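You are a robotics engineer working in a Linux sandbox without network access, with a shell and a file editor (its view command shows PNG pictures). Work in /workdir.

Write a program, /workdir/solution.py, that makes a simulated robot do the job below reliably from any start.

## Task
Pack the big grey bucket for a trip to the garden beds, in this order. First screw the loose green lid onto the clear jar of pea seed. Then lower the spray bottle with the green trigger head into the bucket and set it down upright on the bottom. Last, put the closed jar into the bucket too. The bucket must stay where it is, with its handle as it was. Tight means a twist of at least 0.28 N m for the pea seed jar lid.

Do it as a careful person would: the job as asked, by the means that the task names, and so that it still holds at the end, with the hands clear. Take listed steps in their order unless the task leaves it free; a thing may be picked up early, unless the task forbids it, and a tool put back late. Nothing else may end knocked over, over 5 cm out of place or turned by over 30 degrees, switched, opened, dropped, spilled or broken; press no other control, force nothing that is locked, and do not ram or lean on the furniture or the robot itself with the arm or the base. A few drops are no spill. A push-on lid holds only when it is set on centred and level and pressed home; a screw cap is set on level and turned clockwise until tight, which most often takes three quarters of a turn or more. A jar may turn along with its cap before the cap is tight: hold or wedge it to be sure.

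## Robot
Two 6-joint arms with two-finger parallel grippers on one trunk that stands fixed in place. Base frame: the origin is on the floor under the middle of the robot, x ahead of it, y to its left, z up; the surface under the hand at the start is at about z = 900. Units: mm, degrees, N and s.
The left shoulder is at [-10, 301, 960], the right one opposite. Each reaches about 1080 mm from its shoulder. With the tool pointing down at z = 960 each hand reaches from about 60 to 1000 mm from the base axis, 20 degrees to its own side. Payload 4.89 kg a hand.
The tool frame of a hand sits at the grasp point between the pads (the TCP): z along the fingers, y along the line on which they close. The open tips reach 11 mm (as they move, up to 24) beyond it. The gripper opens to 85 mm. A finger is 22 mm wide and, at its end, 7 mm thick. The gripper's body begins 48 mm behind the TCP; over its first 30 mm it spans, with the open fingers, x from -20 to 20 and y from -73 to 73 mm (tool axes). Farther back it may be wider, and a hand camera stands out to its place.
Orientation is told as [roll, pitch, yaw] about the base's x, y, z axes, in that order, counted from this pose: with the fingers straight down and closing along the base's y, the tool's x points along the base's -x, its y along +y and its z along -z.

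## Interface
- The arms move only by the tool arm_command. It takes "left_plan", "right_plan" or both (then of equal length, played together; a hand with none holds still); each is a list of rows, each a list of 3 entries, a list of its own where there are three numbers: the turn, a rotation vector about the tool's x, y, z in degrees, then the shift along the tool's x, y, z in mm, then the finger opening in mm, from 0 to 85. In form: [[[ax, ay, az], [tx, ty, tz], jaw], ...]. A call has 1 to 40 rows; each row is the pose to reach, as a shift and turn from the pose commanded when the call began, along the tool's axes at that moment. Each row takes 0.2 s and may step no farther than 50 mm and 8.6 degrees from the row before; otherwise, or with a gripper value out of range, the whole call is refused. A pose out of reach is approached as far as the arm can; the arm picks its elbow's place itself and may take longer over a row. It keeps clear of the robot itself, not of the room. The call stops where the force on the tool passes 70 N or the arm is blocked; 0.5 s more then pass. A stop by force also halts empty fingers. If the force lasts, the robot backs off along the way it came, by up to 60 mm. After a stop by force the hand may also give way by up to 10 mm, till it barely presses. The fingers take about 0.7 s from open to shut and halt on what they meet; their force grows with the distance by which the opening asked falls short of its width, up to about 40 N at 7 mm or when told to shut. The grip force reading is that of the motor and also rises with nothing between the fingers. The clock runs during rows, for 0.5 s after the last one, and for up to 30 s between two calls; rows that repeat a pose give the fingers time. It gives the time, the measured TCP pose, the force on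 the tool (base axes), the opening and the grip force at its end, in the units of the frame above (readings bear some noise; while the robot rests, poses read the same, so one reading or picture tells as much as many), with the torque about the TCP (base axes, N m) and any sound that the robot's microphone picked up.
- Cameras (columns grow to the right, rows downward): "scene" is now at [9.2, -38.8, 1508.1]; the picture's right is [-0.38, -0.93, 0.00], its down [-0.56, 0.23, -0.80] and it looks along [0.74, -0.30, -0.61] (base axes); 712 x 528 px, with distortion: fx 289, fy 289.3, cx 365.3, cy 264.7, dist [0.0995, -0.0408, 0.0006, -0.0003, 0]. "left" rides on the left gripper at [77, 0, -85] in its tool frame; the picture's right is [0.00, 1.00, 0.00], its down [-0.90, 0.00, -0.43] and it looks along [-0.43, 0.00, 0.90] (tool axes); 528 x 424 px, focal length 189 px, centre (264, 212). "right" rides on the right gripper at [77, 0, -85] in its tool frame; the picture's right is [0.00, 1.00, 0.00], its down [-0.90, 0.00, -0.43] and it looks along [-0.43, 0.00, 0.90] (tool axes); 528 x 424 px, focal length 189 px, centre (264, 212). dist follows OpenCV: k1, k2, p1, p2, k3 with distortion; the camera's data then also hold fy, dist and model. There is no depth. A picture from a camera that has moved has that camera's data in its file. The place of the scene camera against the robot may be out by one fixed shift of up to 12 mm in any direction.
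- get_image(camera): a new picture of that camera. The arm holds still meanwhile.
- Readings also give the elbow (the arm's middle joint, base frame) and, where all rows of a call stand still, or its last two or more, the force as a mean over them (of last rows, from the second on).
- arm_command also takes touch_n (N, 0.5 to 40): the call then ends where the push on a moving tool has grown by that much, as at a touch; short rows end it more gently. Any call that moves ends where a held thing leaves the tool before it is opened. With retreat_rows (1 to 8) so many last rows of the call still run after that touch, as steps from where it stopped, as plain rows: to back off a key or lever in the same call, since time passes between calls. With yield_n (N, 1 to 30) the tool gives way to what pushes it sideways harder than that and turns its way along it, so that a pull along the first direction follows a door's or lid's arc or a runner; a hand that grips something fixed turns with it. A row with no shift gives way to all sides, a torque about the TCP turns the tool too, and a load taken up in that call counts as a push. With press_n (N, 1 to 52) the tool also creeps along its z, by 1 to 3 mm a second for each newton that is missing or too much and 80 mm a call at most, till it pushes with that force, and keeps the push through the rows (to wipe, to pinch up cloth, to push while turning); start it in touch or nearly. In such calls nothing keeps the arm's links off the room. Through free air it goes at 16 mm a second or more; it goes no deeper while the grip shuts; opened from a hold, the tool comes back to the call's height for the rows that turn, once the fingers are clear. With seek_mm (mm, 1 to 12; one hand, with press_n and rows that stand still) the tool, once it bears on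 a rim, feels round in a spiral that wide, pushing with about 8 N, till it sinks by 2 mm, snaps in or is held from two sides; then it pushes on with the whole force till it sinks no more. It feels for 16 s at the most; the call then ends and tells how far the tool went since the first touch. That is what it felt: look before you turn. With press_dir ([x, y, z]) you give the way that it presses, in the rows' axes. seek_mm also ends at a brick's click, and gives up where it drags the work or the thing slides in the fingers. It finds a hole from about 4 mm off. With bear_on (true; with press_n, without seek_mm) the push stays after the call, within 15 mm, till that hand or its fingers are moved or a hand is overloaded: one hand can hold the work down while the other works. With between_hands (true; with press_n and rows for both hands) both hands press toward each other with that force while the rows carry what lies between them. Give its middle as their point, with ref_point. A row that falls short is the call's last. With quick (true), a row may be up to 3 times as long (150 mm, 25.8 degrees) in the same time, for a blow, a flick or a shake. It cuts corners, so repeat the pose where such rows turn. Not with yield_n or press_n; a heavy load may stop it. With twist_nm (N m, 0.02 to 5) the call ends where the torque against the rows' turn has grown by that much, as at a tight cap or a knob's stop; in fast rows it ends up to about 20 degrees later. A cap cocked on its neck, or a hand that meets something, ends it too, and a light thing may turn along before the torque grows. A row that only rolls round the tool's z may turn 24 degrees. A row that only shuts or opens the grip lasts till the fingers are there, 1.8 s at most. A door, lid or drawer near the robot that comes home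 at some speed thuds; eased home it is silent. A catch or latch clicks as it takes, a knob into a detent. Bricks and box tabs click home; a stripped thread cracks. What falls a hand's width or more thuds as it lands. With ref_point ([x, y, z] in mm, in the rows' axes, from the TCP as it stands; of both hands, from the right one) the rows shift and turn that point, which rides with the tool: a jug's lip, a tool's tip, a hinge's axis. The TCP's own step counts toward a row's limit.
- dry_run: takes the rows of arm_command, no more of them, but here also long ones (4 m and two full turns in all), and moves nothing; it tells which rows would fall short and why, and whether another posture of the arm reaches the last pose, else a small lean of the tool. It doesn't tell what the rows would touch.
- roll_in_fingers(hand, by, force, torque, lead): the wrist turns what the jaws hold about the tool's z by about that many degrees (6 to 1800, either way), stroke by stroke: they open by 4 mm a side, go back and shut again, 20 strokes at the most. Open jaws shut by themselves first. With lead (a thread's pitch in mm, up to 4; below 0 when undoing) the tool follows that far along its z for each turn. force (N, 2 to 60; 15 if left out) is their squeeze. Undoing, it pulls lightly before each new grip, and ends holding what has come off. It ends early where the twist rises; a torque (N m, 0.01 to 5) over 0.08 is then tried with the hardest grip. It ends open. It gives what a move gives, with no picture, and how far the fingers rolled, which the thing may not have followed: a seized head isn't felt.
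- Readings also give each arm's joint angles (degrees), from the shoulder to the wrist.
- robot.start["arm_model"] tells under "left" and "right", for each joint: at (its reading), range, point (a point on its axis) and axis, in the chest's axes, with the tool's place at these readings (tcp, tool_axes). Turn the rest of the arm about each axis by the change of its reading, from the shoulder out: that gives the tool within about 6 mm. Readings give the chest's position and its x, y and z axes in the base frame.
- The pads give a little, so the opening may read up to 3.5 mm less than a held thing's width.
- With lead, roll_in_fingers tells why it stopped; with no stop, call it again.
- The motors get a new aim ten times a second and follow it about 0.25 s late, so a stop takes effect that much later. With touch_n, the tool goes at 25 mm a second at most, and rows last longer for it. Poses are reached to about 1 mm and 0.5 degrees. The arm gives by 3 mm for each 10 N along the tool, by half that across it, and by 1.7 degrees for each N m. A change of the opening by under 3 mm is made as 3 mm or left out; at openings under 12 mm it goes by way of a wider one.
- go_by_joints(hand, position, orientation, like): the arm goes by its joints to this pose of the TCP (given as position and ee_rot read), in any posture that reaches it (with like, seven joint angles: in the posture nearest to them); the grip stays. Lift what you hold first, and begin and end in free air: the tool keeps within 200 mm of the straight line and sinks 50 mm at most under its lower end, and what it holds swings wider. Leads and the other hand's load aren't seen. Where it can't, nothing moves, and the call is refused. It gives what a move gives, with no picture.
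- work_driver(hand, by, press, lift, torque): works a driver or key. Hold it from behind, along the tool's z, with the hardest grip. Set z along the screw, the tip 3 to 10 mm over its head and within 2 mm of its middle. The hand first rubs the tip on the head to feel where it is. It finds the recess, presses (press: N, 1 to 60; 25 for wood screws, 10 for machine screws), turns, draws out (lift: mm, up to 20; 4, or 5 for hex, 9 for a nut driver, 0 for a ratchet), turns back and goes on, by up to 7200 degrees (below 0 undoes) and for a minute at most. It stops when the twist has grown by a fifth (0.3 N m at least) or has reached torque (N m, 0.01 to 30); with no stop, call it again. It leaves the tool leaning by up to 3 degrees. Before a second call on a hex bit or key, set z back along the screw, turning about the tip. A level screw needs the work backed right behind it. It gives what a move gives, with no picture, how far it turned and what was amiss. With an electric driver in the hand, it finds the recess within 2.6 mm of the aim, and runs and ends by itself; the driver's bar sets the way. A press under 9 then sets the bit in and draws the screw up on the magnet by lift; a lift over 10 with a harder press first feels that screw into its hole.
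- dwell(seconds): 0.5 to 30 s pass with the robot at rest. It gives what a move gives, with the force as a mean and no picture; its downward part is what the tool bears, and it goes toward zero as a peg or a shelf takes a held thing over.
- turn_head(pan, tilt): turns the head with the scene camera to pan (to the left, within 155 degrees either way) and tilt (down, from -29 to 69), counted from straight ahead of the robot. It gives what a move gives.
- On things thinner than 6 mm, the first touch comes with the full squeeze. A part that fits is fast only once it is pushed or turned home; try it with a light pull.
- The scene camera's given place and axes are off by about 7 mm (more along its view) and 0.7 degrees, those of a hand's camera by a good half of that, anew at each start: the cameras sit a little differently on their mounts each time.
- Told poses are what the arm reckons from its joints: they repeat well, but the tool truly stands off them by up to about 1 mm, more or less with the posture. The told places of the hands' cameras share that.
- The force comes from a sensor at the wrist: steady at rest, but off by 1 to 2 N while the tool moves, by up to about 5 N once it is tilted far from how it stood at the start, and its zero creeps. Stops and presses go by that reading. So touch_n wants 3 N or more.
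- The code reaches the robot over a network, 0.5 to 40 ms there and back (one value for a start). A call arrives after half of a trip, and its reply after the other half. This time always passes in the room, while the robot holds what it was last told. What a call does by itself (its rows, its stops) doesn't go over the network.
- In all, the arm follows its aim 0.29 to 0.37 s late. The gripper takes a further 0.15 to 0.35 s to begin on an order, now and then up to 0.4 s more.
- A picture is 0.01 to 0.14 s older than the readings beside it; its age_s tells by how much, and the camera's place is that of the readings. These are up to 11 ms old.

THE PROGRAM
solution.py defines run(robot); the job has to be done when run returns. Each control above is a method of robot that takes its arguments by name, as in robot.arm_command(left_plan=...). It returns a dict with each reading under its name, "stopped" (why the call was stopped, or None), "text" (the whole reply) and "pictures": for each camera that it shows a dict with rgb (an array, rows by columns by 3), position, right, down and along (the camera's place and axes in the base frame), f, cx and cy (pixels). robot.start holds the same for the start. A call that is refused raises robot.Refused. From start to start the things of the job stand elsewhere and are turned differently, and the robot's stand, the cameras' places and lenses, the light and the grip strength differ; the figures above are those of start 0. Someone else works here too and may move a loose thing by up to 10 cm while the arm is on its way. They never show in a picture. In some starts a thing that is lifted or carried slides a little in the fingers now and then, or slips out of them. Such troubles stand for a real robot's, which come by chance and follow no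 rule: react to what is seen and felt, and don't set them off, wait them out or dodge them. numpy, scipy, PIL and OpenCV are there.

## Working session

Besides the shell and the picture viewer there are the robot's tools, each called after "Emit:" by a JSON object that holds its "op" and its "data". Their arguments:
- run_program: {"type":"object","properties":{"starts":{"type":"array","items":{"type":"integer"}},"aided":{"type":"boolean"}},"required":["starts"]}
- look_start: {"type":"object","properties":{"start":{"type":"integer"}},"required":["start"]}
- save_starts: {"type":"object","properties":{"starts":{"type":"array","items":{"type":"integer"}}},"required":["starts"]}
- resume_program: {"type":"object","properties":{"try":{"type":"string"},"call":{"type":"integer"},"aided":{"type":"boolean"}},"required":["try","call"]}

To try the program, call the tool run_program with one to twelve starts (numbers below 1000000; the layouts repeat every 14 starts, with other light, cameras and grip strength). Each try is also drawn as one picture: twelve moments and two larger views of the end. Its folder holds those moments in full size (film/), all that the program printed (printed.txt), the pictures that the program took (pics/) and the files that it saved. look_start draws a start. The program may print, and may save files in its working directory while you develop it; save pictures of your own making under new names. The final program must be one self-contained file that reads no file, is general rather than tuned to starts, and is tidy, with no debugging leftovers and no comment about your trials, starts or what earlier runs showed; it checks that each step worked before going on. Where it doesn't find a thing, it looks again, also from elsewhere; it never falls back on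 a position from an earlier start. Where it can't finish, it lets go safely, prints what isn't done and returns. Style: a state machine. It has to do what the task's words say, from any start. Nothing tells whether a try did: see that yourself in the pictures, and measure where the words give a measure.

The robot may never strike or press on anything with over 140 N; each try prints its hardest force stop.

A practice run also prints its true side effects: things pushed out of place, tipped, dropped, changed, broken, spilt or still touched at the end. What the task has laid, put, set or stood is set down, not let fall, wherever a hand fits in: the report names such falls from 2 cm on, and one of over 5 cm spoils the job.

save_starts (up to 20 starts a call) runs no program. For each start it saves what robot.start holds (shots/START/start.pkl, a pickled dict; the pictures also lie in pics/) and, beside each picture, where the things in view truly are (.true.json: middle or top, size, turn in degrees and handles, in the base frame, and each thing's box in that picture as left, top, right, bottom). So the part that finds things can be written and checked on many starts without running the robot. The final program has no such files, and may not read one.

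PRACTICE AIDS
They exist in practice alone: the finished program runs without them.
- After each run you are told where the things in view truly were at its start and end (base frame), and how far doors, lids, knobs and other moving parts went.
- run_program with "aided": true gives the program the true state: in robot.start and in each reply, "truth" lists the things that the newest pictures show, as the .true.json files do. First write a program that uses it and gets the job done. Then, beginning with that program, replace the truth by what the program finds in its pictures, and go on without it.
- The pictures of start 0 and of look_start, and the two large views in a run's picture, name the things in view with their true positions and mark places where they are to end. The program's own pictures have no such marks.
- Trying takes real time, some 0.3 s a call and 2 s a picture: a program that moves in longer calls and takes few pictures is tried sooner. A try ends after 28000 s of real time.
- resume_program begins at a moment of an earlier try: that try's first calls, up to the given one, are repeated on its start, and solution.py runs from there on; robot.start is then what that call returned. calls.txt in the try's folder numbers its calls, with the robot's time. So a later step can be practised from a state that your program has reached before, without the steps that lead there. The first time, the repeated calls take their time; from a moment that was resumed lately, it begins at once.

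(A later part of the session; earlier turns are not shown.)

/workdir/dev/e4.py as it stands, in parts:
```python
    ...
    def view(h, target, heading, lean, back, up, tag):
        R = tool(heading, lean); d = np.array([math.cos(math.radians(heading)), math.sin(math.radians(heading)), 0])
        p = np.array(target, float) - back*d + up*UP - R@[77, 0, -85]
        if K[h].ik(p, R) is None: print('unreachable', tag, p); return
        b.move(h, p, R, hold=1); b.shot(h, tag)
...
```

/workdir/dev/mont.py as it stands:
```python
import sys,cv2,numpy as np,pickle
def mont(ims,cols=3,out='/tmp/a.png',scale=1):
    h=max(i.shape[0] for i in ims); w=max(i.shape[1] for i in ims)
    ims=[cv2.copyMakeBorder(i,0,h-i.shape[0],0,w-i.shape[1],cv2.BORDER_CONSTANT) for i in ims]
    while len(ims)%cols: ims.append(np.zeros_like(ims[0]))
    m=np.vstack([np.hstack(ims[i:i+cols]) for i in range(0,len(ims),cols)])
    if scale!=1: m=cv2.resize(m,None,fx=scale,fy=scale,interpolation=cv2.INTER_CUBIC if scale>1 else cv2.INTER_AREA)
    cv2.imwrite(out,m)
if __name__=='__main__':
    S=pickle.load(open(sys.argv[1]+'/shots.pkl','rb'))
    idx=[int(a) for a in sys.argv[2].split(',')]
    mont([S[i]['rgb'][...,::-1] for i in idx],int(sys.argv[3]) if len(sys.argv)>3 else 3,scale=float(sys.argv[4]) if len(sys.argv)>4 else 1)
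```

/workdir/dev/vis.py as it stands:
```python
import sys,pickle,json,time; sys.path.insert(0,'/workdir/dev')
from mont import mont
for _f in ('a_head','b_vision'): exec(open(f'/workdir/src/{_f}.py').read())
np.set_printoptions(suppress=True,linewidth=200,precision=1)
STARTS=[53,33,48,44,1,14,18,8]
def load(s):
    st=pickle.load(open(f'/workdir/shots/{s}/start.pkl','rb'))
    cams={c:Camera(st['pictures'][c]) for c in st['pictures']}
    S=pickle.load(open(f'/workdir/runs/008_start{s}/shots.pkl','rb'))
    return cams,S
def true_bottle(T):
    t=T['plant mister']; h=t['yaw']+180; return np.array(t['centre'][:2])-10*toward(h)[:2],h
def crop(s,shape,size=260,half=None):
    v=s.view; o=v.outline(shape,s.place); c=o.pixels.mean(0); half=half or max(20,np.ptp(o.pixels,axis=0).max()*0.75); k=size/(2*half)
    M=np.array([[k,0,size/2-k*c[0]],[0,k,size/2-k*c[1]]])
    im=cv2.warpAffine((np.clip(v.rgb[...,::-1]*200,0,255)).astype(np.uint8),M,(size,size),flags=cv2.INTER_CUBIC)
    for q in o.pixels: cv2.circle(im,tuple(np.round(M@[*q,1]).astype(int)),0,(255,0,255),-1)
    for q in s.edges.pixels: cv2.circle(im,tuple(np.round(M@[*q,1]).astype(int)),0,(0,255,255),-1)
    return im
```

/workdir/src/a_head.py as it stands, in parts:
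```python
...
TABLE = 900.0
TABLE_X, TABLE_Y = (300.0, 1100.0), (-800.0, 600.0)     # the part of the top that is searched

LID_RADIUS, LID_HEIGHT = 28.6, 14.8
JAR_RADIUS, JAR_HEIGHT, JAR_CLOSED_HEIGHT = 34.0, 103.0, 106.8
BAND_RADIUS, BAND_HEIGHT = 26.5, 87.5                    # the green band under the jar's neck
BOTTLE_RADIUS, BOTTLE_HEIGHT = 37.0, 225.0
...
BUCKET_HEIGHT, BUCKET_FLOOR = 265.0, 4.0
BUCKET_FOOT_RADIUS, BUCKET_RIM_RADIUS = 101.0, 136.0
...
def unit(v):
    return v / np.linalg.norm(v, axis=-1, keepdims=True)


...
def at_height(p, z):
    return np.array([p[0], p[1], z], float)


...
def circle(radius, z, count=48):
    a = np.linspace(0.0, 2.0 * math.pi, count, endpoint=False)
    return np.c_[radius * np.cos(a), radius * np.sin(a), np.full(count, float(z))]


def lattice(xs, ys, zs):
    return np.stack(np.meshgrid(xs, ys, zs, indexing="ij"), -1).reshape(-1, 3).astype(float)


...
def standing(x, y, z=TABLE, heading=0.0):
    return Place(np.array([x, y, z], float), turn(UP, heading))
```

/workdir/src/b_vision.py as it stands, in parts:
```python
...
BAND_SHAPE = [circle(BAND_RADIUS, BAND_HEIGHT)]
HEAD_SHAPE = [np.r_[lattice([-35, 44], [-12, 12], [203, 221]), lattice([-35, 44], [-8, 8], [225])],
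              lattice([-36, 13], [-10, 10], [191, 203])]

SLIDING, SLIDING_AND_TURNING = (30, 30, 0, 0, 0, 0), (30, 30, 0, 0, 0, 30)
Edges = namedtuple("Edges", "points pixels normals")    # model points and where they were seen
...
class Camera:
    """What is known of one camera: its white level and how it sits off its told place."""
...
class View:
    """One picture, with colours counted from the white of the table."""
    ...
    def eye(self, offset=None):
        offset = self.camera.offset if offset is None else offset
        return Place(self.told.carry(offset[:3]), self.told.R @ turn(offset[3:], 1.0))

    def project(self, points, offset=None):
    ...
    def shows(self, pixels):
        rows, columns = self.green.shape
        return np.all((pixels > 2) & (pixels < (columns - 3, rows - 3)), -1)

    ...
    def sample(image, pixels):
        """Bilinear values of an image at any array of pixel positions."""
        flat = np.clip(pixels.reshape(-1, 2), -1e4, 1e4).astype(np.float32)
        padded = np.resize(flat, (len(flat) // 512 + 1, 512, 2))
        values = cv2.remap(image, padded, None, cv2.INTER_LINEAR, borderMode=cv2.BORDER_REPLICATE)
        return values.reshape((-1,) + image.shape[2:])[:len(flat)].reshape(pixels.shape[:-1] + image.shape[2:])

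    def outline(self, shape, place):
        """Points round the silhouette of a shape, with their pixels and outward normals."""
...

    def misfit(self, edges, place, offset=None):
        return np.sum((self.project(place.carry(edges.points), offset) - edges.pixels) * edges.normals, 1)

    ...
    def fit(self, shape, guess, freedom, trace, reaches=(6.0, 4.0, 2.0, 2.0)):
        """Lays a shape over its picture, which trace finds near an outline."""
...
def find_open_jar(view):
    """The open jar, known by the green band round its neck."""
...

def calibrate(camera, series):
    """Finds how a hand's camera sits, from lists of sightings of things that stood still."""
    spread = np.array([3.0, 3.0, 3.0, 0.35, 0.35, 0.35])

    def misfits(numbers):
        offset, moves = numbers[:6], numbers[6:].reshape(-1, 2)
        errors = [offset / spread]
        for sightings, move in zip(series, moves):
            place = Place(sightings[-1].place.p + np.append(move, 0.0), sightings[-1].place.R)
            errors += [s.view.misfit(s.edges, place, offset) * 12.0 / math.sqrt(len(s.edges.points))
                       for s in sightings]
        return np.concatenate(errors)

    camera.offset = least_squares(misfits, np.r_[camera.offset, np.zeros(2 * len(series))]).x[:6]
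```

```bash
cd /workdir; python3 - <<'EOF'
s=open('src/a_head.py').read()
s=s.replace('26.5, 87.5 ','27.0, 87.7 ').replace('28.6, 14.8','28.75, 15.2')
open('src/a_head.py','w').write(s)
s=open('src/b_vision.py').read()
s=s.replace('''lattice([-35, 44], [-12, 12], [203, 221]), lattice([-35, 44], [-8, 8], [225])],
              lattice([-36, 13], [-10, 10], [191, 203])]
''','''lattice([-34, 43], [-11.3, 11.3], [204, 222]), lattice([-33, 43], [-8, 8], [225])],
              lattice([-35, 13], [-10, 10], [192, 204])]
BUCKET_SHAPE = [np.r_[circle(BUCKET_FOOT_RADIUS, 2.0, 72), circle(BUCKET_RIM_RADIUS - 8.0, BUCKET_HEIGHT - 20.0, 72)],
                np.r_[circle(BUCKET_RIM_RADIUS, BUCKET_HEIGHT - 8.0, 72), circle(BUCKET_RIM_RADIUS, BUCKET_HEIGHT, 72)]]
''')
s=s.replace('''    def misfit(self''','''    def plain_edges(self, outline, reach):
        """Where, within reach of an outline, a plain grey surface ends."""
        steps = np.arange(-reach - 2.0, reach + 2.01, 0.25)
        colour = self.sample(self.smooth, outline.pixels[:, None] + steps[:, None] * outline.normals[:, None])
        inner, outer = colour[:, 2:-10], colour[:, 10:-2]
        change = np.linalg.norm(outer - inner, axis=2) * (np.ptp(inner, axis=2) < 0.12)
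        change *= np.exp(-0.5 * (steps[6:-6] / reach) ** 2)
        peak = change.argmax(1)
        weights = change ** 4 * (np.abs(np.arange(change.shape[1]) - peak[:, None]) <= 5) + 1e-12
        shift = weights @ steps[6:-6] / weights.sum(1)
        good = (change.max(1) > 0.06) & self.shows(outline.pixels)
        pixels = outline.pixels + shift[:, None] * outline.normals
        return Edges(outline.points[good], pixels[good], outline.normals[good])

    def misfit(self''',1)
s=s.replace('''def calibrate(''','''def bucket_scores(view, centres, blur):
    """For each centre, how much the picture has a bucket's edges there and plain grey between them."""
    smooth = cv2.GaussianBlur(view.rgb, (0, 0), blur)
    slopes = np.dstack([cv2.Sobel(smooth.mean(2), -1, *order, scale=blur / 3.0) for order in ((1, 0), (0, 1))])
    rough = cv2.blur(np.abs(view.smooth - cv2.GaussianBlur(view.smooth, (0, 0), 2.0)).mean(2), (5, 5))
    plain = (np.ptp(smooth, axis=2) < 0.12) & (rough < 0.02) & (smooth.mean(2) < 0.92)

    def radius(height):
        return BUCKET_FOOT_RADIUS + 0.11 * height

    def wall(bearings, heights, radii):
        return centres[:, None] + np.stack(np.broadcast_arrays(
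            radii * np.cos(bearings), radii * np.sin(bearings), heights), -1)

    to_eye = view.eye().p - centres
    facing = np.arctan2(to_eye[:, 1:2], to_eye[:, :1])
    grazing = np.arccos(np.minimum(radius(to_eye[:, 2:]) / np.hypot(to_eye[:, :1], to_eye[:, 1:2]), 1.0))
    heights, full = np.linspace(10.0, 230.0, 9), np.linspace(-math.pi, math.pi, 41)
    curves = [wall(facing + full, BUCKET_HEIGHT, BUCKET_RIM_RADIUS),
              wall(facing + grazing * np.linspace(-1.0, 1.0, 9), 2.0, BUCKET_FOOT_RADIUS),
              wall(facing + grazing, heights, radius(heights)), wall(facing - grazing, heights, radius(heights))]
    responses = []
    for curve in curves:
        pixels = view.project(curve)
        middles, along = (pixels[:, 1:] + pixels[:, :-1]) / 2, unit(np.diff(pixels, axis=1) + 1e-6)
        slope = view.sample(slopes, middles)
        across = np.abs(slope[..., 0] * along[..., 1] - slope[..., 1] * along[..., 0])
        responses.append(np.clip(across - 2.0 * np.abs(np.sum(slope * along, -1)), -0.05, 0.15) * view.shows(middles))
    inside = view.project(np.concatenate([wall(facing + full[::4], z, 0.75 * radius(z)) for z in (30, 140, 250)], 1))
    filled = (view.sample(plain.astype(np.float32), inside) * view.shows(inside)).mean(1)
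    return np.concatenate(responses, 1).mean(1) / 0.15 + 0.5 * filled


def find_bucket(view, near=None):
    """The bucket, anywhere on the table or within a nudge of a point."""
    if near is None:
        centres = lattice(np.arange(*TABLE_X, 10.0), np.arange(*TABLE_Y, 10.0), [TABLE])
    else:
        centres = at_height(near, TABLE) + lattice(*[np.arange(-140.0, 141.0, 5.0)] * 2, [0.0])
    centre = centres[np.argmax(bucket_scores(view, centres, 2.0))]
    centres = centre + lattice(*[np.arange(-12.0, 13.0, 2.0)] * 2, [0.0])
    scores = bucket_scores(view, centres, 1.2)
    sighting = view.fit(BUCKET_SHAPE, standing(*centres[np.argmax(scores)]), SLIDING, view.plain_edges, (4.0, 3.0, 2.0))
    return sighting, scores.max()


def calibrate(''',1)
open('src/b_vision.py','w').write(s)
EOF
cat > /tmp/t.py <<'EOF'
exec(open("dev/vis.py").read())
ims=[]
for s in STARTS:
    cams,S=load(s); T=S[0]['truth']; out=f'{s}'
    for cam in ('left','right'):
        ser=[find_open_jar(View(p,cams[cam])) for p in S if p['cam']==cam and p['tag']=='jar']
        calibrate(cams[cam],[ser])
    for p in S:
        if p['tag'] in ('scene','bucket'):
            v=View(p,cams[p['cam']]); t0=time.time()
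            r,sc=find_bucket(v,None if p['tag']=='scene' else np.array(T['bucket']['centre'])+[50,-70,0])
            out+=f" {p['cam']} {r.place.p[:2]-T['bucket']['centre'][:2]} {r.support:.2f} {sc:.2f} {time.time()-t0:.1f}s;"
            if s in(53,48,1,33): ims.append(crop(r,BUCKET_SHAPE,390,np.ptp(v.outline(BUCKET_SHAPE,r.place).pixels,axis=0).max()*.6))
    print(out)
mont([ims[i] for i in (0,3,6,9,1,4,7,10,2,5,8,11)],4)
E=[]
for s in range(60):
    st=pickle.load(open(f'shots/{s}/start.pkl','rb')); p=st['pictures']['scene']; v=View(p,Camera(p))
    t=[x for x in json.load(open(f'shots/{s}/pics/000_scene.true.json'))['things'] if x['name']=='bucket'][0]
    r,sc=find_bucket(v); E.append([*(r.place.p[:2]-t['centre'][:2]),r.support*100,sc*100])
E=np.array(E); print(np.percentile(E,[0,10,50,90,100],axis=0))
EOF
time python3 /tmp/t.py
```

```text
53 scene [-12.9   5.7] 0.81 0.87 0.3s; left [1.1 3.2] 0.85 1.09 0.1s; right [-1.1 -1. ] 0.81 0.96 0.1s;
33 scene [-17.6   6.8] 0.82 0.94 0.3s; left [-2.   2.6] 0.76 1.05 0.1s; right [ 1.7 -1. ] 0.69 1.04 0.1s;
48 scene [ 0.6 -0.5] 0.80 0.90 0.3s; left [-0.8  2.2] 0.75 1.04 0.1s; right [-0.3 -3.2] 0.76 0.95 0.1s;
44 scene [ 1.2 24.1] 0.89 1.02 0.3s; right [ 1.7 -1.2] 0.71 0.93 0.1s;
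1 scene [-48.4 -19.1] 0.87 1.04 0.3s; left [-0.3  1.6] 0.63 0.96 0.1s; right [-0.4 -3. ] 0.77 1.01 0.1s;
14 scene [-14.2  14.7] 0.85 0.96 0.3s; left [0.7 2.9] 0.70 1.03 0.1s; right [ 1.3 -2.4] 0.68 0.86 0.1s;
18 scene [-18.5  -9.9] 0.88 1.03 0.3s; left [-1.9  2.2] 0.81 0.99 0.1s; right [-0.9 -2.6] 0.75 1.04 0.1s;
8 scene [-16.1 -16.3] 0.86 1.14 0.3s; left [1.6 2. ] 0.74 0.88 0.1s; right [ 0.6 -3.3] 0.74 0.91 0.1s;
[[-51.8 -20.7  73.1  79.2]
 [-26.8 -14.1  78.2  84.5]
 [ -3.9   1.8  85.6  93.7]
 [ 11.   13.1  89.6 107.8]
 [ 33.2  23.9  92.6 113.2]]
real	0m26.116s
user	0m28.853s
sys	0m1.811s
```

View /tmp/a.png

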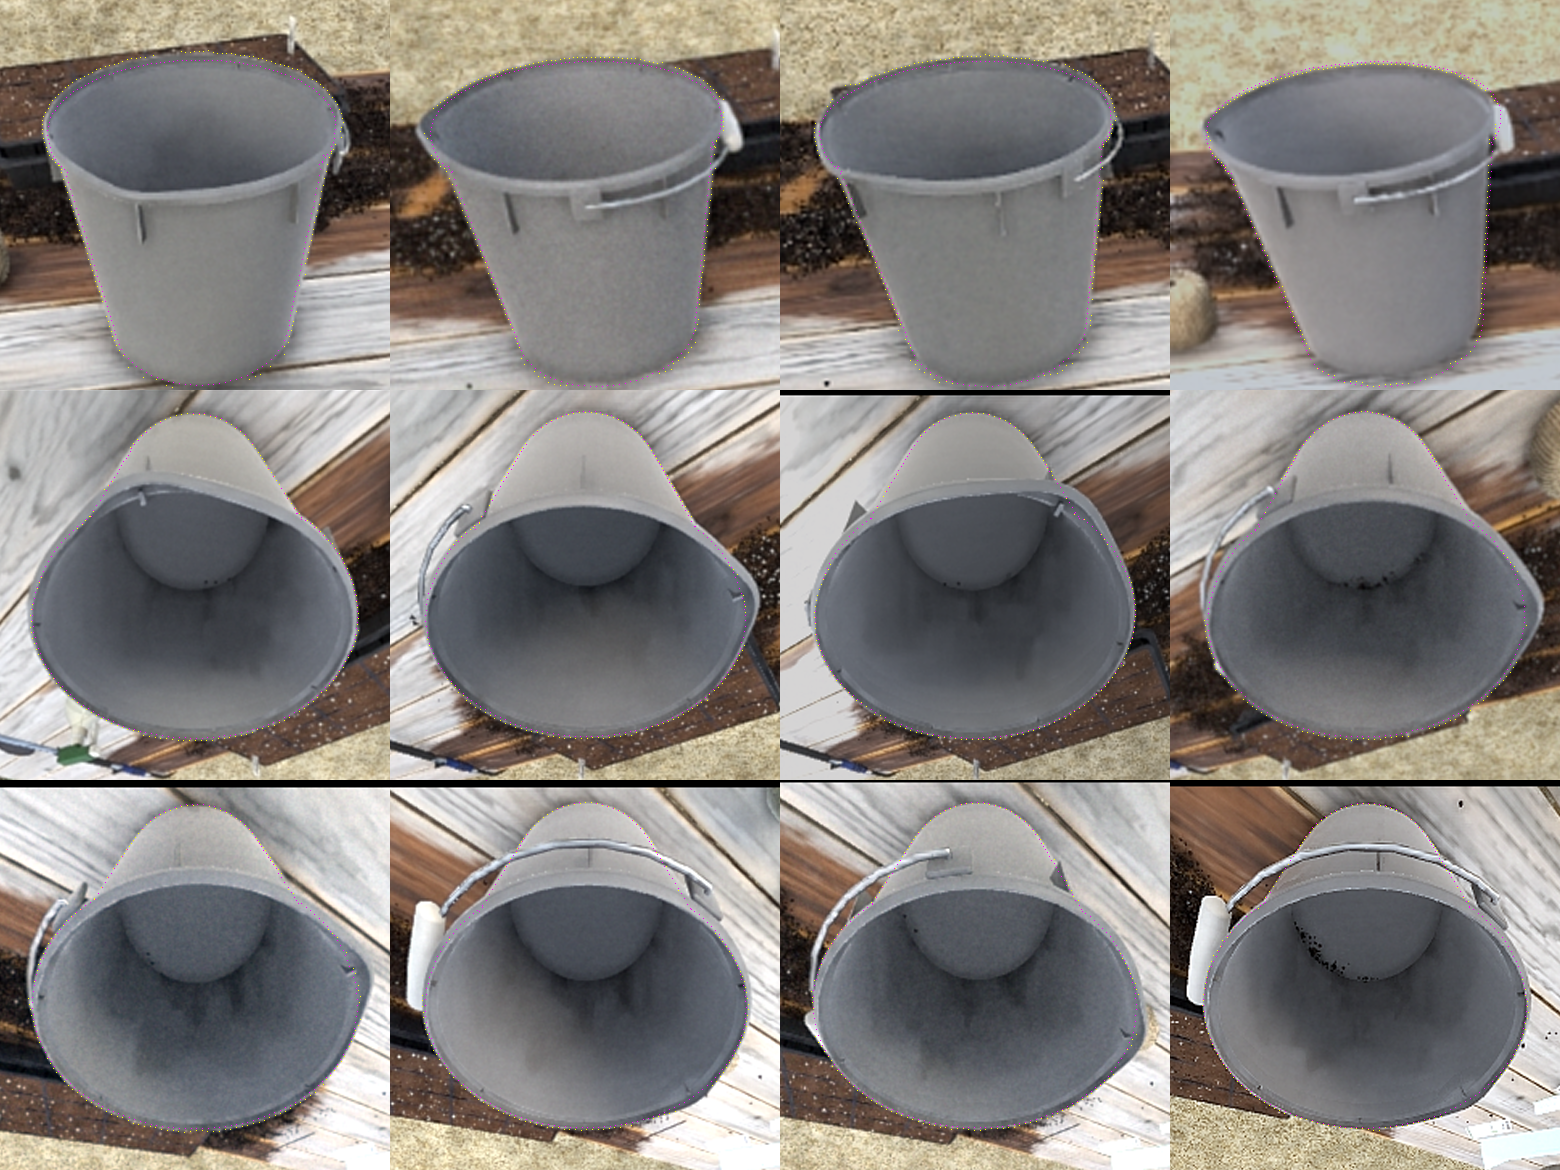

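```bash
cd /workdir && ls -la . src dev runs && cat src/a_head.py src/b_vision.py
```

```text
.:
total 40
drwxr-xr-x  8 agent agent 4096 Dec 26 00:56 .
drwxr-xr-x 22 root  root  4096 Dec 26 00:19 ..
drwxr-xr-x  2 agent agent 4096 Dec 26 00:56 dev
drwxr-xr-x  2 agent agent 4096 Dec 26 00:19 pics
drwxr-xr-x 14 agent agent 4096 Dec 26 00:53 runs
drwxr-xr-x 62 agent agent 4096 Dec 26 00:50 shots
-rw-r--r--  1 agent agent 6679 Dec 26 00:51 solution.py
drwxr-xr-x  2 agent agent 4096 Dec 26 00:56 src
drwxr-xr-x  3 agent agent 4096 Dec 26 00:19 start0

dev:
total 48
drwxr-xr-x 2 agent agent 4096 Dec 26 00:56 .
drwxr-xr-x 8 agent agent 4096 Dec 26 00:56 ..
-rw-r--r-- 1 agent agent 2544 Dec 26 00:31 base.py
-rw-r--r-- 1 agent agent 1680 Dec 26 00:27 e1.py
-rw-r--r-- 1 agent agent 2157 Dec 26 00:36 e2.py
-rw-r--r-- 1 agent agent 1133 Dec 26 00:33 e3.py
-rw-r--r-- 1 agent agent 2071 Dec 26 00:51 e4.py
-rw-r--r-- 1 agent agent 1188 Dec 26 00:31 geo.py
-rw-r--r-- 1 agent agent 2064 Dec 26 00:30 kin.py
-rw-r--r-- 1 agent agent  788 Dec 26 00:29 mont.py
-rw-r--r-- 1 agent agent  204 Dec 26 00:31 pre.py
-rw-r--r-- 1 agent agent 1143 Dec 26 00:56 vis.py

runs:
total 56
drwxr-xr-x 14 agent agent 4096 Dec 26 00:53 .
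drwxr-xr-x  8 agent agent 4096 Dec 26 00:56 ..
drwxr-xr-x  4 agent agent 4096 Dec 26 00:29 002_start3
drwxr-xr-x  4 agent agent 4096 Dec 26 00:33 003_start3
drwxr-xr-x  4 agent agent 4096 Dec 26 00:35 004_start4
drwxr-xr-x  4 agent agent 4096 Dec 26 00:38 005_start3
drwxr-xr-x  4 agent agent 4096 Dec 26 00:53 008_start1
drwxr-xr-x  4 agent agent 4096 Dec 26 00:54 008_start14
drwxr-xr-x  4 agent agent 4096 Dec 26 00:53 008_start18
drwxr-xr-x  4 agent agent 4096 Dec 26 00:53 008_start33
drwxr-xr-x  4 agent agent 4096 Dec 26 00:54 008_start44
drwxr-xr-x  4 agent agent 4096 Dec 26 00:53 008_start48
drwxr-xr-x  4 agent agent 4096 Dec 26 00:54 008_start53
drwxr-xr-x  4 agent agent 4096 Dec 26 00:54 008_start8

src:
total 32
drwxr-xr-x 2 agent agent  4096 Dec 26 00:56 .
drwxr-xr-x 8 agent agent  4096 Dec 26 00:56 ..
-rw-r--r-- 1 agent agent  2920 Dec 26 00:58 a_head.py
-rw-r--r-- 1 agent agent 17297 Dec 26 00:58 b_vision.py
"""Pack the bucket: screw the lid onto the pea jar, stand the spray bottle in the bucket, add the jar.

Lengths are in mm and angles in degrees, in the base frame unless a name says otherwise.
"""
import math
from collections import namedtuple

import cv2
import numpy as np
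from scipy.optimize import least_squares
from scipy.spatial.transform import Rotation

# ---------------------------------------------------------------------------------------------
# The things. Heights count from the surface that a thing stands on.
# ---------------------------------------------------------------------------------------------
TABLE = 900.0
TABLE_X, TABLE_Y = (300.0, 1100.0), (-800.0, 600.0)     # the part of the top that is searched

LID_RADIUS, LID_HEIGHT = 28.75, 15.2
JAR_RADIUS, JAR_HEIGHT, JAR_CLOSED_HEIGHT = 34.0, 103.0, 106.8
BAND_RADIUS, BAND_HEIGHT = 27.0, 87.7                    # the green band under the jar's neck
BOTTLE_RADIUS, BOTTLE_HEIGHT = 37.0, 225.0
HEAD_WIDTH, HEAD_MIDDLE = 24.0, 212.0
BUCKET_HEIGHT, BUCKET_FLOOR = 265.0, 4.0
BUCKET_FOOT_RADIUS, BUCKET_RIM_RADIUS = 101.0, 136.0

UP = np.array([0.0, 0.0, 1.0])
FINGERS_DOWN = np.diag([-1.0, 1.0, -1.0])
CAMERA_ON_TOOL = np.array([77.0, 0.0, -85.0])


class Trouble(Exception):
    """A step did not work."""


# ---------------------------------------------------------------------------------------------
# Geometry
# ---------------------------------------------------------------------------------------------
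def unit(v):
    return v / np.linalg.norm(v, axis=-1, keepdims=True)


def wrap(angle):
    return (angle + 180.0) % 360.0 - 180.0


def turn(axis, angle):
    return Rotation.from_rotvec(np.multiply(axis, angle), degrees=True).as_matrix()


def toward(heading):
    return np.array([math.cos(math.radians(heading)), math.sin(math.radians(heading)), 0.0])


def heading_of(v):
    return math.degrees(math.atan2(v[1], v[0]))


def at_height(p, z):
    return np.array([p[0], p[1], z], float)


def apart(a, b):
    """Distance as seen from above."""
    return math.hypot(a[0] - b[0], a[1] - b[1])


def circle(radius, z, count=48):
    a = np.linspace(0.0, 2.0 * math.pi, count, endpoint=False)
    return np.c_[radius * np.cos(a), radius * np.sin(a), np.full(count, float(z))]


def lattice(xs, ys, zs):
    return np.stack(np.meshgrid(xs, ys, zs, indexing="ij"), -1).reshape(-1, 3).astype(float)


class Place(namedtuple("Place", "p R")):
    """Position and axes of a thing or a tool."""

    def carry(self, points):
        return points @ self.R.T + self.p

    def local(self, points):
        return (points - self.p) @ self.R

    @property
    def heading(self):
        return heading_of(self.R[:, 0])

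    @property
    def tilt(self):
        return math.degrees(math.acos(np.clip(self.R[2, 2], -1.0, 1.0)))


def standing(x, y, z=TABLE, heading=0.0):
    return Place(np.array([x, y, z], float), turn(UP, heading))


# ---------------------------------------------------------------------------------------------
# Seeing. A shape is a list of convex parts, each given by its corners in the thing's own frame.
# ---------------------------------------------------------------------------------------------
LID_SHAPE = [np.r_[circle(LID_RADIUS, 0.0), circle(LID_RADIUS, LID_HEIGHT - 1.0),
                   circle(LID_RADIUS - 1.0, LID_HEIGHT)]]
BAND_SHAPE = [circle(BAND_RADIUS, BAND_HEIGHT)]
HEAD_SHAPE = [np.r_[lattice([-34, 43], [-11.3, 11.3], [204, 222]), lattice([-33, 43], [-8, 8], [225])],
              lattice([-35, 13], [-10, 10], [192, 204])]
BUCKET_SHAPE = [np.r_[circle(BUCKET_FOOT_RADIUS, 2.0, 72), circle(BUCKET_RIM_RADIUS - 8.0, BUCKET_HEIGHT - 20.0, 72)],
                np.r_[circle(BUCKET_RIM_RADIUS, BUCKET_HEIGHT - 8.0, 72), circle(BUCKET_RIM_RADIUS, BUCKET_HEIGHT, 72)]]

SLIDING, SLIDING_AND_TURNING = (30, 30, 0, 0, 0, 0), (30, 30, 0, 0, 0, 30)

Edges = namedtuple("Edges", "points pixels normals")    # model points and where they were seen
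Sighting = namedtuple("Sighting", "place support view edges")


class Camera:
    """What is known of one camera: its white level and how it sits off its told place."""

    def __init__(self, picture):
        self.offset = np.zeros(6)
        self.white = np.ones(3)
        view = View(picture, self)
        pixels = view.project(lattice(range(380, 680, 10), range(-350, 350, 10), [TABLE]))
        wood = view.sample(view.rgb, pixels[view.shows(pixels)])
        level = np.median(wood.mean(1))
        wood = wood[wood.mean(1) > 0.75 * level]
        unclipped = wood[wood.max(1) < 250.0]
        cast = np.median(unclipped / unclipped.mean(1, keepdims=True), 0) if len(unclipped) > 30 else 1.0
        self.white = self.white * cast * level


class View:
    """One picture, with colours counted from the white of the table."""

    def __init__(self, picture, camera):
        self.camera = camera
        self.told = Place(np.asarray(picture["position"], float),
                          np.column_stack([picture[axis] for axis in ("right", "down", "along")]))
        self.focal = np.array([picture["f"], picture.get("fy", picture["f"])])
        self.centre = np.array([picture["cx"], picture["cy"]]) - 0.5
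        self.distortion = np.asarray(picture.get("dist", np.zeros(5)), float)
        self.rgb = (picture["rgb"] / camera.white).astype(np.float32)
        self.smooth = cv2.GaussianBlur(self.rgb, (0, 0), 0.7)
        red, green, blue = cv2.split(self.smooth)
        self.excess = green - np.maximum(red, blue)
        self.green = self.excess / (green + 0.1)

    def eye(self, offset=None):
        offset = self.camera.offset if offset is None else offset
        return Place(self.told.carry(offset[:3]), self.told.R @ turn(offset[3:], 1.0))

    def project(self, points, offset=None):
        local = self.eye(offset).local(points)
        x, y = (local[..., i] / np.maximum(local[..., 2], 1.0) for i in (0, 1))
        k1, k2, p1, p2, k3 = self.distortion
        r2 = np.minimum(x * x + y * y, 2.5)
        gain = 1.0 + r2 * (k1 + r2 * (k2 + r2 * k3))
        bent = np.stack([x * gain + 2 * p1 * x * y + p2 * (r2 + 2 * x * x),
                         y * gain + 2 * p2 * x * y + p1 * (r2 + 2 * y * y)], -1)
        return bent * self.focal + self.centre

    def on_level(self, pixel, z):
        """The point at height z that a pixel shows, or None."""
        flat = np.reshape((np.asarray(pixel, float) - self.centre) / self.focal, (1, 1, 2))
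        eye = self.eye()
        ray = eye.R @ np.append(cv2.undistortPoints(flat, np.eye(3), self.distortion).ravel(), 1.0)
        return eye.p + ray * (z - eye.p[2]) / ray[2] if ray[2] * (z - eye.p[2]) > 0 else None

    def shows(self, pixels):
        rows, columns = self.green.shape
        return np.all((pixels > 2) & (pixels < (columns - 3, rows - 3)), -1)

    @staticmethod
    def sample(image, pixels):
        """Bilinear values of an image at any array of pixel positions."""
        flat = np.clip(pixels.reshape(-1, 2), -1e4, 1e4).astype(np.float32)
        padded = np.resize(flat, (len(flat) // 512 + 1, 512, 2))
        values = cv2.remap(image, padded, None, cv2.INTER_LINEAR, borderMode=cv2.BORDER_REPLICATE)
        return values.reshape((-1,) + image.shape[2:])[:len(flat)].reshape(pixels.shape[:-1] + image.shape[2:])

    def outline(self, shape, place):
        """Points round the silhouette of a shape, with their pixels and outward normals."""
        hulls = []
        for part in shape:
            pixels = self.project(place.carry(part)).astype(np.float32)
            order = cv2.convexHull(pixels, returnPoints=False).ravel()
            hulls.append((part[order], pixels[order]))
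        found = []
        for corners, pixels in hulls:
            sides = np.roll(pixels, -1, 0) - pixels
            ends = np.r_[0.0, np.cumsum(np.linalg.norm(sides, axis=1))]
            along = np.linspace(0.0, ends[-1], int(np.clip(ends[-1] / 1.5, 24, 160)), endpoint=False)
            i = np.searchsorted(ends, along, "right") - 1
            share = (along - ends[i]) / np.maximum(ends[i + 1] - ends[i], 1e-9)
            points = corners[i] + share[:, None] * (np.roll(corners, -1, 0)[i] - corners[i])
            normals = unit(np.c_[sides[i, 1], -sides[i, 0]] + 1e-9)
            seen = self.project(place.carry(points))
            free = [all(other is pixels or cv2.pointPolygonTest(other, tuple(q), False) < 0 for _, other in hulls)
                    for q in seen + 1.5 * normals]
            found.append((points[free], seen[free], normals[free]))
        return Edges(*map(np.concatenate, zip(*found)))

    def green_edges(self, outline, reach):
        """Where, within reach of an outline, green gives way to something else."""
        steps = np.arange(-reach - 2.0, reach + 2.01, 0.25)
        probes = outline.pixels[:, None] + steps[:, None] * outline.normals[:, None]
        green = self.sample(self.green, probes)
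        fall = np.minimum(green[:, :-10], 0.25) - np.maximum(green[:, 10:], 0.0)
        rough = np.argmax(fall - 0.003 * np.abs(steps[5:-5]), 1)
        colour = self.sample(self.smooth, probes)
        change = np.linalg.norm(colour[:, 7:-3] - colour[:, 3:-7], axis=2)
        weights = change ** 4 * (np.abs(np.arange(change.shape[1]) - rough[:, None]) <= 7) + 1e-12
        shift = weights @ steps[5:-5] / weights.sum(1)
        good = (fall[np.arange(len(rough)), rough] > 0.07) & self.shows(outline.pixels)
        pixels = outline.pixels + shift[:, None] * outline.normals
        return Edges(outline.points[good], pixels[good], outline.normals[good])

    def green_lines(self, outline, reach):
        """Where, within reach of an outline, a thin green line runs."""
        steps = np.arange(-reach - 4.0, reach + 4.01, 0.25)
        probes = outline.pixels[:, None] + steps[:, None] * outline.normals[:, None]
        excess = np.maximum(self.sample(self.excess, probes), 0.0)
        ridge = excess[:, 14:-14] - (excess[:, :-28] + excess[:, 28:]) / 2
        height = ridge.max(1)
        weights = np.maximum(ridge - 0.5 * height[:, None], 0.0) + 1e-12
        weights *= np.abs(np.arange(ridge.shape[1]) - ridge.argmax(1)[:, None]) <= 10
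        shift = weights @ steps[14:-14] / weights.sum(1)
        good = (height > 0.025) & self.shows(outline.pixels)
        pixels = outline.pixels + shift[:, None] * outline.normals
        return Edges(outline.points[good], pixels[good], outline.normals[good])

    def plain_edges(self, outline, reach):
        """Where, within reach of an outline, a plain grey surface ends."""
        steps = np.arange(-reach - 2.0, reach + 2.01, 0.25)
        colour = self.sample(self.smooth, outline.pixels[:, None] + steps[:, None] * outline.normals[:, None])
        inner, outer = colour[:, 2:-10], colour[:, 10:-2]
        change = np.linalg.norm(outer - inner, axis=2) * (np.ptp(inner, axis=2) < 0.12)
        change *= np.exp(-0.5 * (steps[6:-6] / reach) ** 2)
        peak = change.argmax(1)
        weights = change ** 4 * (np.abs(np.arange(change.shape[1]) - peak[:, None]) <= 5) + 1e-12
        shift = weights @ steps[6:-6] / weights.sum(1)
        good = (change.max(1) > 0.06) & self.shows(outline.pixels)
        pixels = outline.pixels + shift[:, None] * outline.normals
        return Edges(outline.points[good], pixels[good], outline.normals[good])

    def misfit(self, edges, place, offset=None):
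        return np.sum((self.project(place.carry(edges.points), offset) - edges.pixels) * edges.normals, 1)

    def adjust(self, edges, guess, freedom, slack):
        """Shifts and turns a place to fit edges; freedom is the leeway of its x, y, z and three turns."""
        free = np.flatnonzero(freedom)

        def moved(numbers):
            change = np.zeros(6)
            change[free] = numbers * np.take(freedom, free)
            return Place(guess.p + change[:3], turn(change[3:], 1.0) @ guess.R)

        fit = least_squares(lambda v: np.r_[self.misfit(edges, moved(v)), 0.5 * v],
                            np.zeros(len(free)), loss="cauchy", f_scale=slack, max_nfev=25)
        return moved(fit.x)

    def fit(self, shape, guess, freedom, trace, reaches=(6.0, 4.0, 2.0, 2.0)):
        """Lays a shape over its picture, which trace finds near an outline."""
        place, loose = guess, np.maximum(freedom, (0, 0, 5, 0, 0, 0))
        for reach in reaches:
            outline = self.outline(shape, place)
            edges = trace(outline, reach)
            if len(edges.points) < 10:
                return Sighting(guess, 0.0, self, edges)
            place = self.adjust(edges, place, loose, reach / 4.0)
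        close = np.abs(self.misfit(edges, place)) < 1.0
        edges = Edges(*(column[close] for column in edges))
        rise = place.p[2] - guess.p[2]
        if not freedom[2]:
            eye = self.eye().p
            if abs(rise) > 8.0 + 0.1 * abs(eye[2] - guess.p[2]):
                return Sighting(guess, 0.0, self, edges)
            place = self.adjust(edges, Place(place.p - rise * UP, place.R), freedom, 4.0)
        return Sighting(place, close.sum() / len(outline.points), self, edges)

    def green_patches(self):
        """The pixels of each solid green patch."""
        mask = cv2.morphologyEx((self.green > 0.13).astype(np.uint8), cv2.MORPH_OPEN, np.ones((3, 3), np.uint8))
        count, labels, stats, _ = cv2.connectedComponentsWithStats(mask)
        return [np.argwhere(labels == i)[:, ::-1].astype(float)
                for i in range(1, count) if stats[i, cv2.CC_STAT_AREA] >= 30]

    def overlap(self, patch, shape, place):
        """Intersection over union of a patch and the silhouette of a shape."""
        drawn = np.zeros(self.green.shape, np.uint8)
        for part in shape:
            pixels = np.clip(self.project(place.carry(part)), -2000, 2000)
            cv2.fillConvexPoly(drawn, cv2.convexHull(np.round(pixels * 8).astype(np.int32)), 1, shift=3)
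        shared = drawn[patch[:, 1].astype(int), patch[:, 0].astype(int)].sum()
        return shared / (len(patch) + drawn.sum() - shared)


def on_table(point):
    return point is not None and TABLE_X[0] < point[0] < TABLE_X[1] and TABLE_Y[0] < point[1] < TABLE_Y[1]


def best_sighting(sightings, least):
    best = max(sightings, key=lambda s: s.support, default=None)
    return best if best and best.support >= least else None


def find_lid(view, floor=TABLE):
    """The lid, lying level with its lower edge at the height floor."""
    sightings = []
    for patch in view.green_patches():
        middle = view.on_level(patch.mean(0), floor + LID_HEIGHT / 2)
        if on_table(middle) and view.overlap(patch, LID_SHAPE, standing(*middle[:2], floor)) > 0.5:
            sightings.append(view.fit(LID_SHAPE, standing(*middle[:2], floor), SLIDING, view.green_edges))
    return best_sighting(sightings, 0.6)


def find_bottle(view, floor=TABLE):
    """The upright spray bottle, known by its head; the place's x axis points to the nozzle."""
    sightings = []
    for patch in view.green_patches():
        middle = view.on_level(patch.mean(0), floor + HEAD_MIDDLE)
        if not on_table(middle):
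            continue
        guesses = [standing(*(middle - 2.0 * toward(h))[:2], floor, h) for h in range(0, 360, 10)]
        overlaps = [view.overlap(patch, HEAD_SHAPE, guess) for guess in guesses]
        if max(overlaps) > 0.45:
            first = int(np.argmax(overlaps))
            ways = [view.fit(HEAD_SHAPE, guesses[i], SLIDING_AND_TURNING, view.green_edges)
                    for i in (first, first - 18)]
            sightings.append(max(ways, key=lambda s: s.support + nozzle_evidence(view, s.place)))
    return best_sighting(sightings, 0.5)


def nozzle_evidence(view, bottle):
    """How plain and white the picture is where the nozzle should be."""
    colours = view.sample(view.rgb, view.project(bottle.carry(lattice([49, 52, 55], [-4, 0, 4], [212, 217, 222]))))
    return float(np.median(np.minimum(colours.min(1), 1.0)))


def find_open_jar(view):
    """The open jar, known by the green band round its neck."""
    step = 1.5
    xs, ys = np.arange(*TABLE_X, step), np.arange(*TABLE_Y, step)
    pixels = view.project(lattice(xs, ys, [TABLE + BAND_HEIGHT]))
    plan = (np.clip(view.sample(view.green, pixels), 0.0, 0.2) * view.shows(pixels)).reshape(len(xs), len(ys))
    radius = np.hypot(*np.mgrid[-26:27, -26:27]) * step
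    band, beside = np.abs(radius - BAND_RADIUS) < 1.6, (np.abs(radius - 34.0) < 2.5) | (np.abs(radius - 19.5) < 2.5)
    score = cv2.filter2D(plan, -1, (band / band.sum() - beside / beside.sum()).astype(np.float32))
    i, j = np.unravel_index(np.argmax(score), score.shape)
    if score[i, j] < 0.03:
        return None
    return view.fit(BAND_SHAPE, standing(xs[i], ys[j]), SLIDING, view.green_lines, (3.0, 2.0, 2.0))


def bucket_scores(view, centres, blur):
    """For each centre, how much the picture has a bucket's edges there and plain grey between them."""
    smooth = cv2.GaussianBlur(view.rgb, (0, 0), blur)
    slopes = np.dstack([cv2.Sobel(smooth.mean(2), -1, *order, scale=blur / 3.0) for order in ((1, 0), (0, 1))])
    rough = cv2.blur(np.abs(view.smooth - cv2.GaussianBlur(view.smooth, (0, 0), 2.0)).mean(2), (5, 5))
    plain = (np.ptp(smooth, axis=2) < 0.12) & (rough < 0.02) & (smooth.mean(2) < 0.92)

    def radius(height):
        return BUCKET_FOOT_RADIUS + 0.11 * height

    def wall(bearings, heights, radii):
        return centres[:, None] + np.stack(np.broadcast_arrays(
            radii * np.cos(bearings), radii * np.sin(bearings), heights), -1)

    to_eye = view.eye().p - centres
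    facing = np.arctan2(to_eye[:, 1:2], to_eye[:, :1])
    grazing = np.arccos(np.minimum(radius(to_eye[:, 2:]) / np.hypot(to_eye[:, :1], to_eye[:, 1:2]), 1.0))
    heights, full = np.linspace(10.0, 230.0, 9), np.linspace(-math.pi, math.pi, 41)
    curves = [wall(facing + full, BUCKET_HEIGHT, BUCKET_RIM_RADIUS),
              wall(facing + grazing * np.linspace(-1.0, 1.0, 9), 2.0, BUCKET_FOOT_RADIUS),
              wall(facing + grazing, heights, radius(heights)), wall(facing - grazing, heights, radius(heights))]
    responses = []
    for curve in curves:
        pixels = view.project(curve)
        middles, along = (pixels[:, 1:] + pixels[:, :-1]) / 2, unit(np.diff(pixels, axis=1) + 1e-6)
        slope = view.sample(slopes, middles)
        across = np.abs(slope[..., 0] * along[..., 1] - slope[..., 1] * along[..., 0])
        responses.append(np.clip(across - 2.0 * np.abs(np.sum(slope * along, -1)), -0.05, 0.15) * view.shows(middles))
    inside = view.project(np.concatenate([wall(facing + full[::4], z, 0.75 * radius(z)) for z in (30, 140, 250)], 1))
    filled = (view.sample(plain.astype(np.float32), inside) * view.shows(inside)).mean(1)
    return np.concatenate(responses, 1).mean(1) / 0.15 + 0.5 * filled


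def find_bucket(view, near=None):
    """The bucket, anywhere on the table or within a nudge of a point."""
    if near is None:
        centres = lattice(np.arange(*TABLE_X, 10.0), np.arange(*TABLE_Y, 10.0), [TABLE])
    else:
        centres = at_height(near, TABLE) + lattice(*[np.arange(-140.0, 141.0, 5.0)] * 2, [0.0])
    centre = centres[np.argmax(bucket_scores(view, centres, 2.0))]
    centres = centre + lattice(*[np.arange(-12.0, 13.0, 2.0)] * 2, [0.0])
    scores = bucket_scores(view, centres, 1.2)
    sighting = view.fit(BUCKET_SHAPE, standing(*centres[np.argmax(scores)]), SLIDING, view.plain_edges, (4.0, 3.0, 2.0))
    return sighting, scores.max()


def calibrate(camera, series):
    """Finds how a hand's camera sits, from lists of sightings of things that stood still."""
    spread = np.array([3.0, 3.0, 3.0, 0.35, 0.35, 0.35])

    def misfits(numbers):
        offset, moves = numbers[:6], numbers[6:].reshape(-1, 2)
        errors = [offset / spread]
        for sightings, move in zip(series, moves):
            place = Place(sightings[-1].place.p + np.append(move, 0.0), sightings[-1].place.R)
            errors += [s.view.misfit(s.edges, place, offset) * 12.0 / math.sqrt(len(s.edges.points))
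                       for s in sightings]
        return np.concatenate(errors)

    camera.offset = least_squares(misfits, np.r_[camera.offset, np.zeros(2 * len(series))]).x[:6]
```

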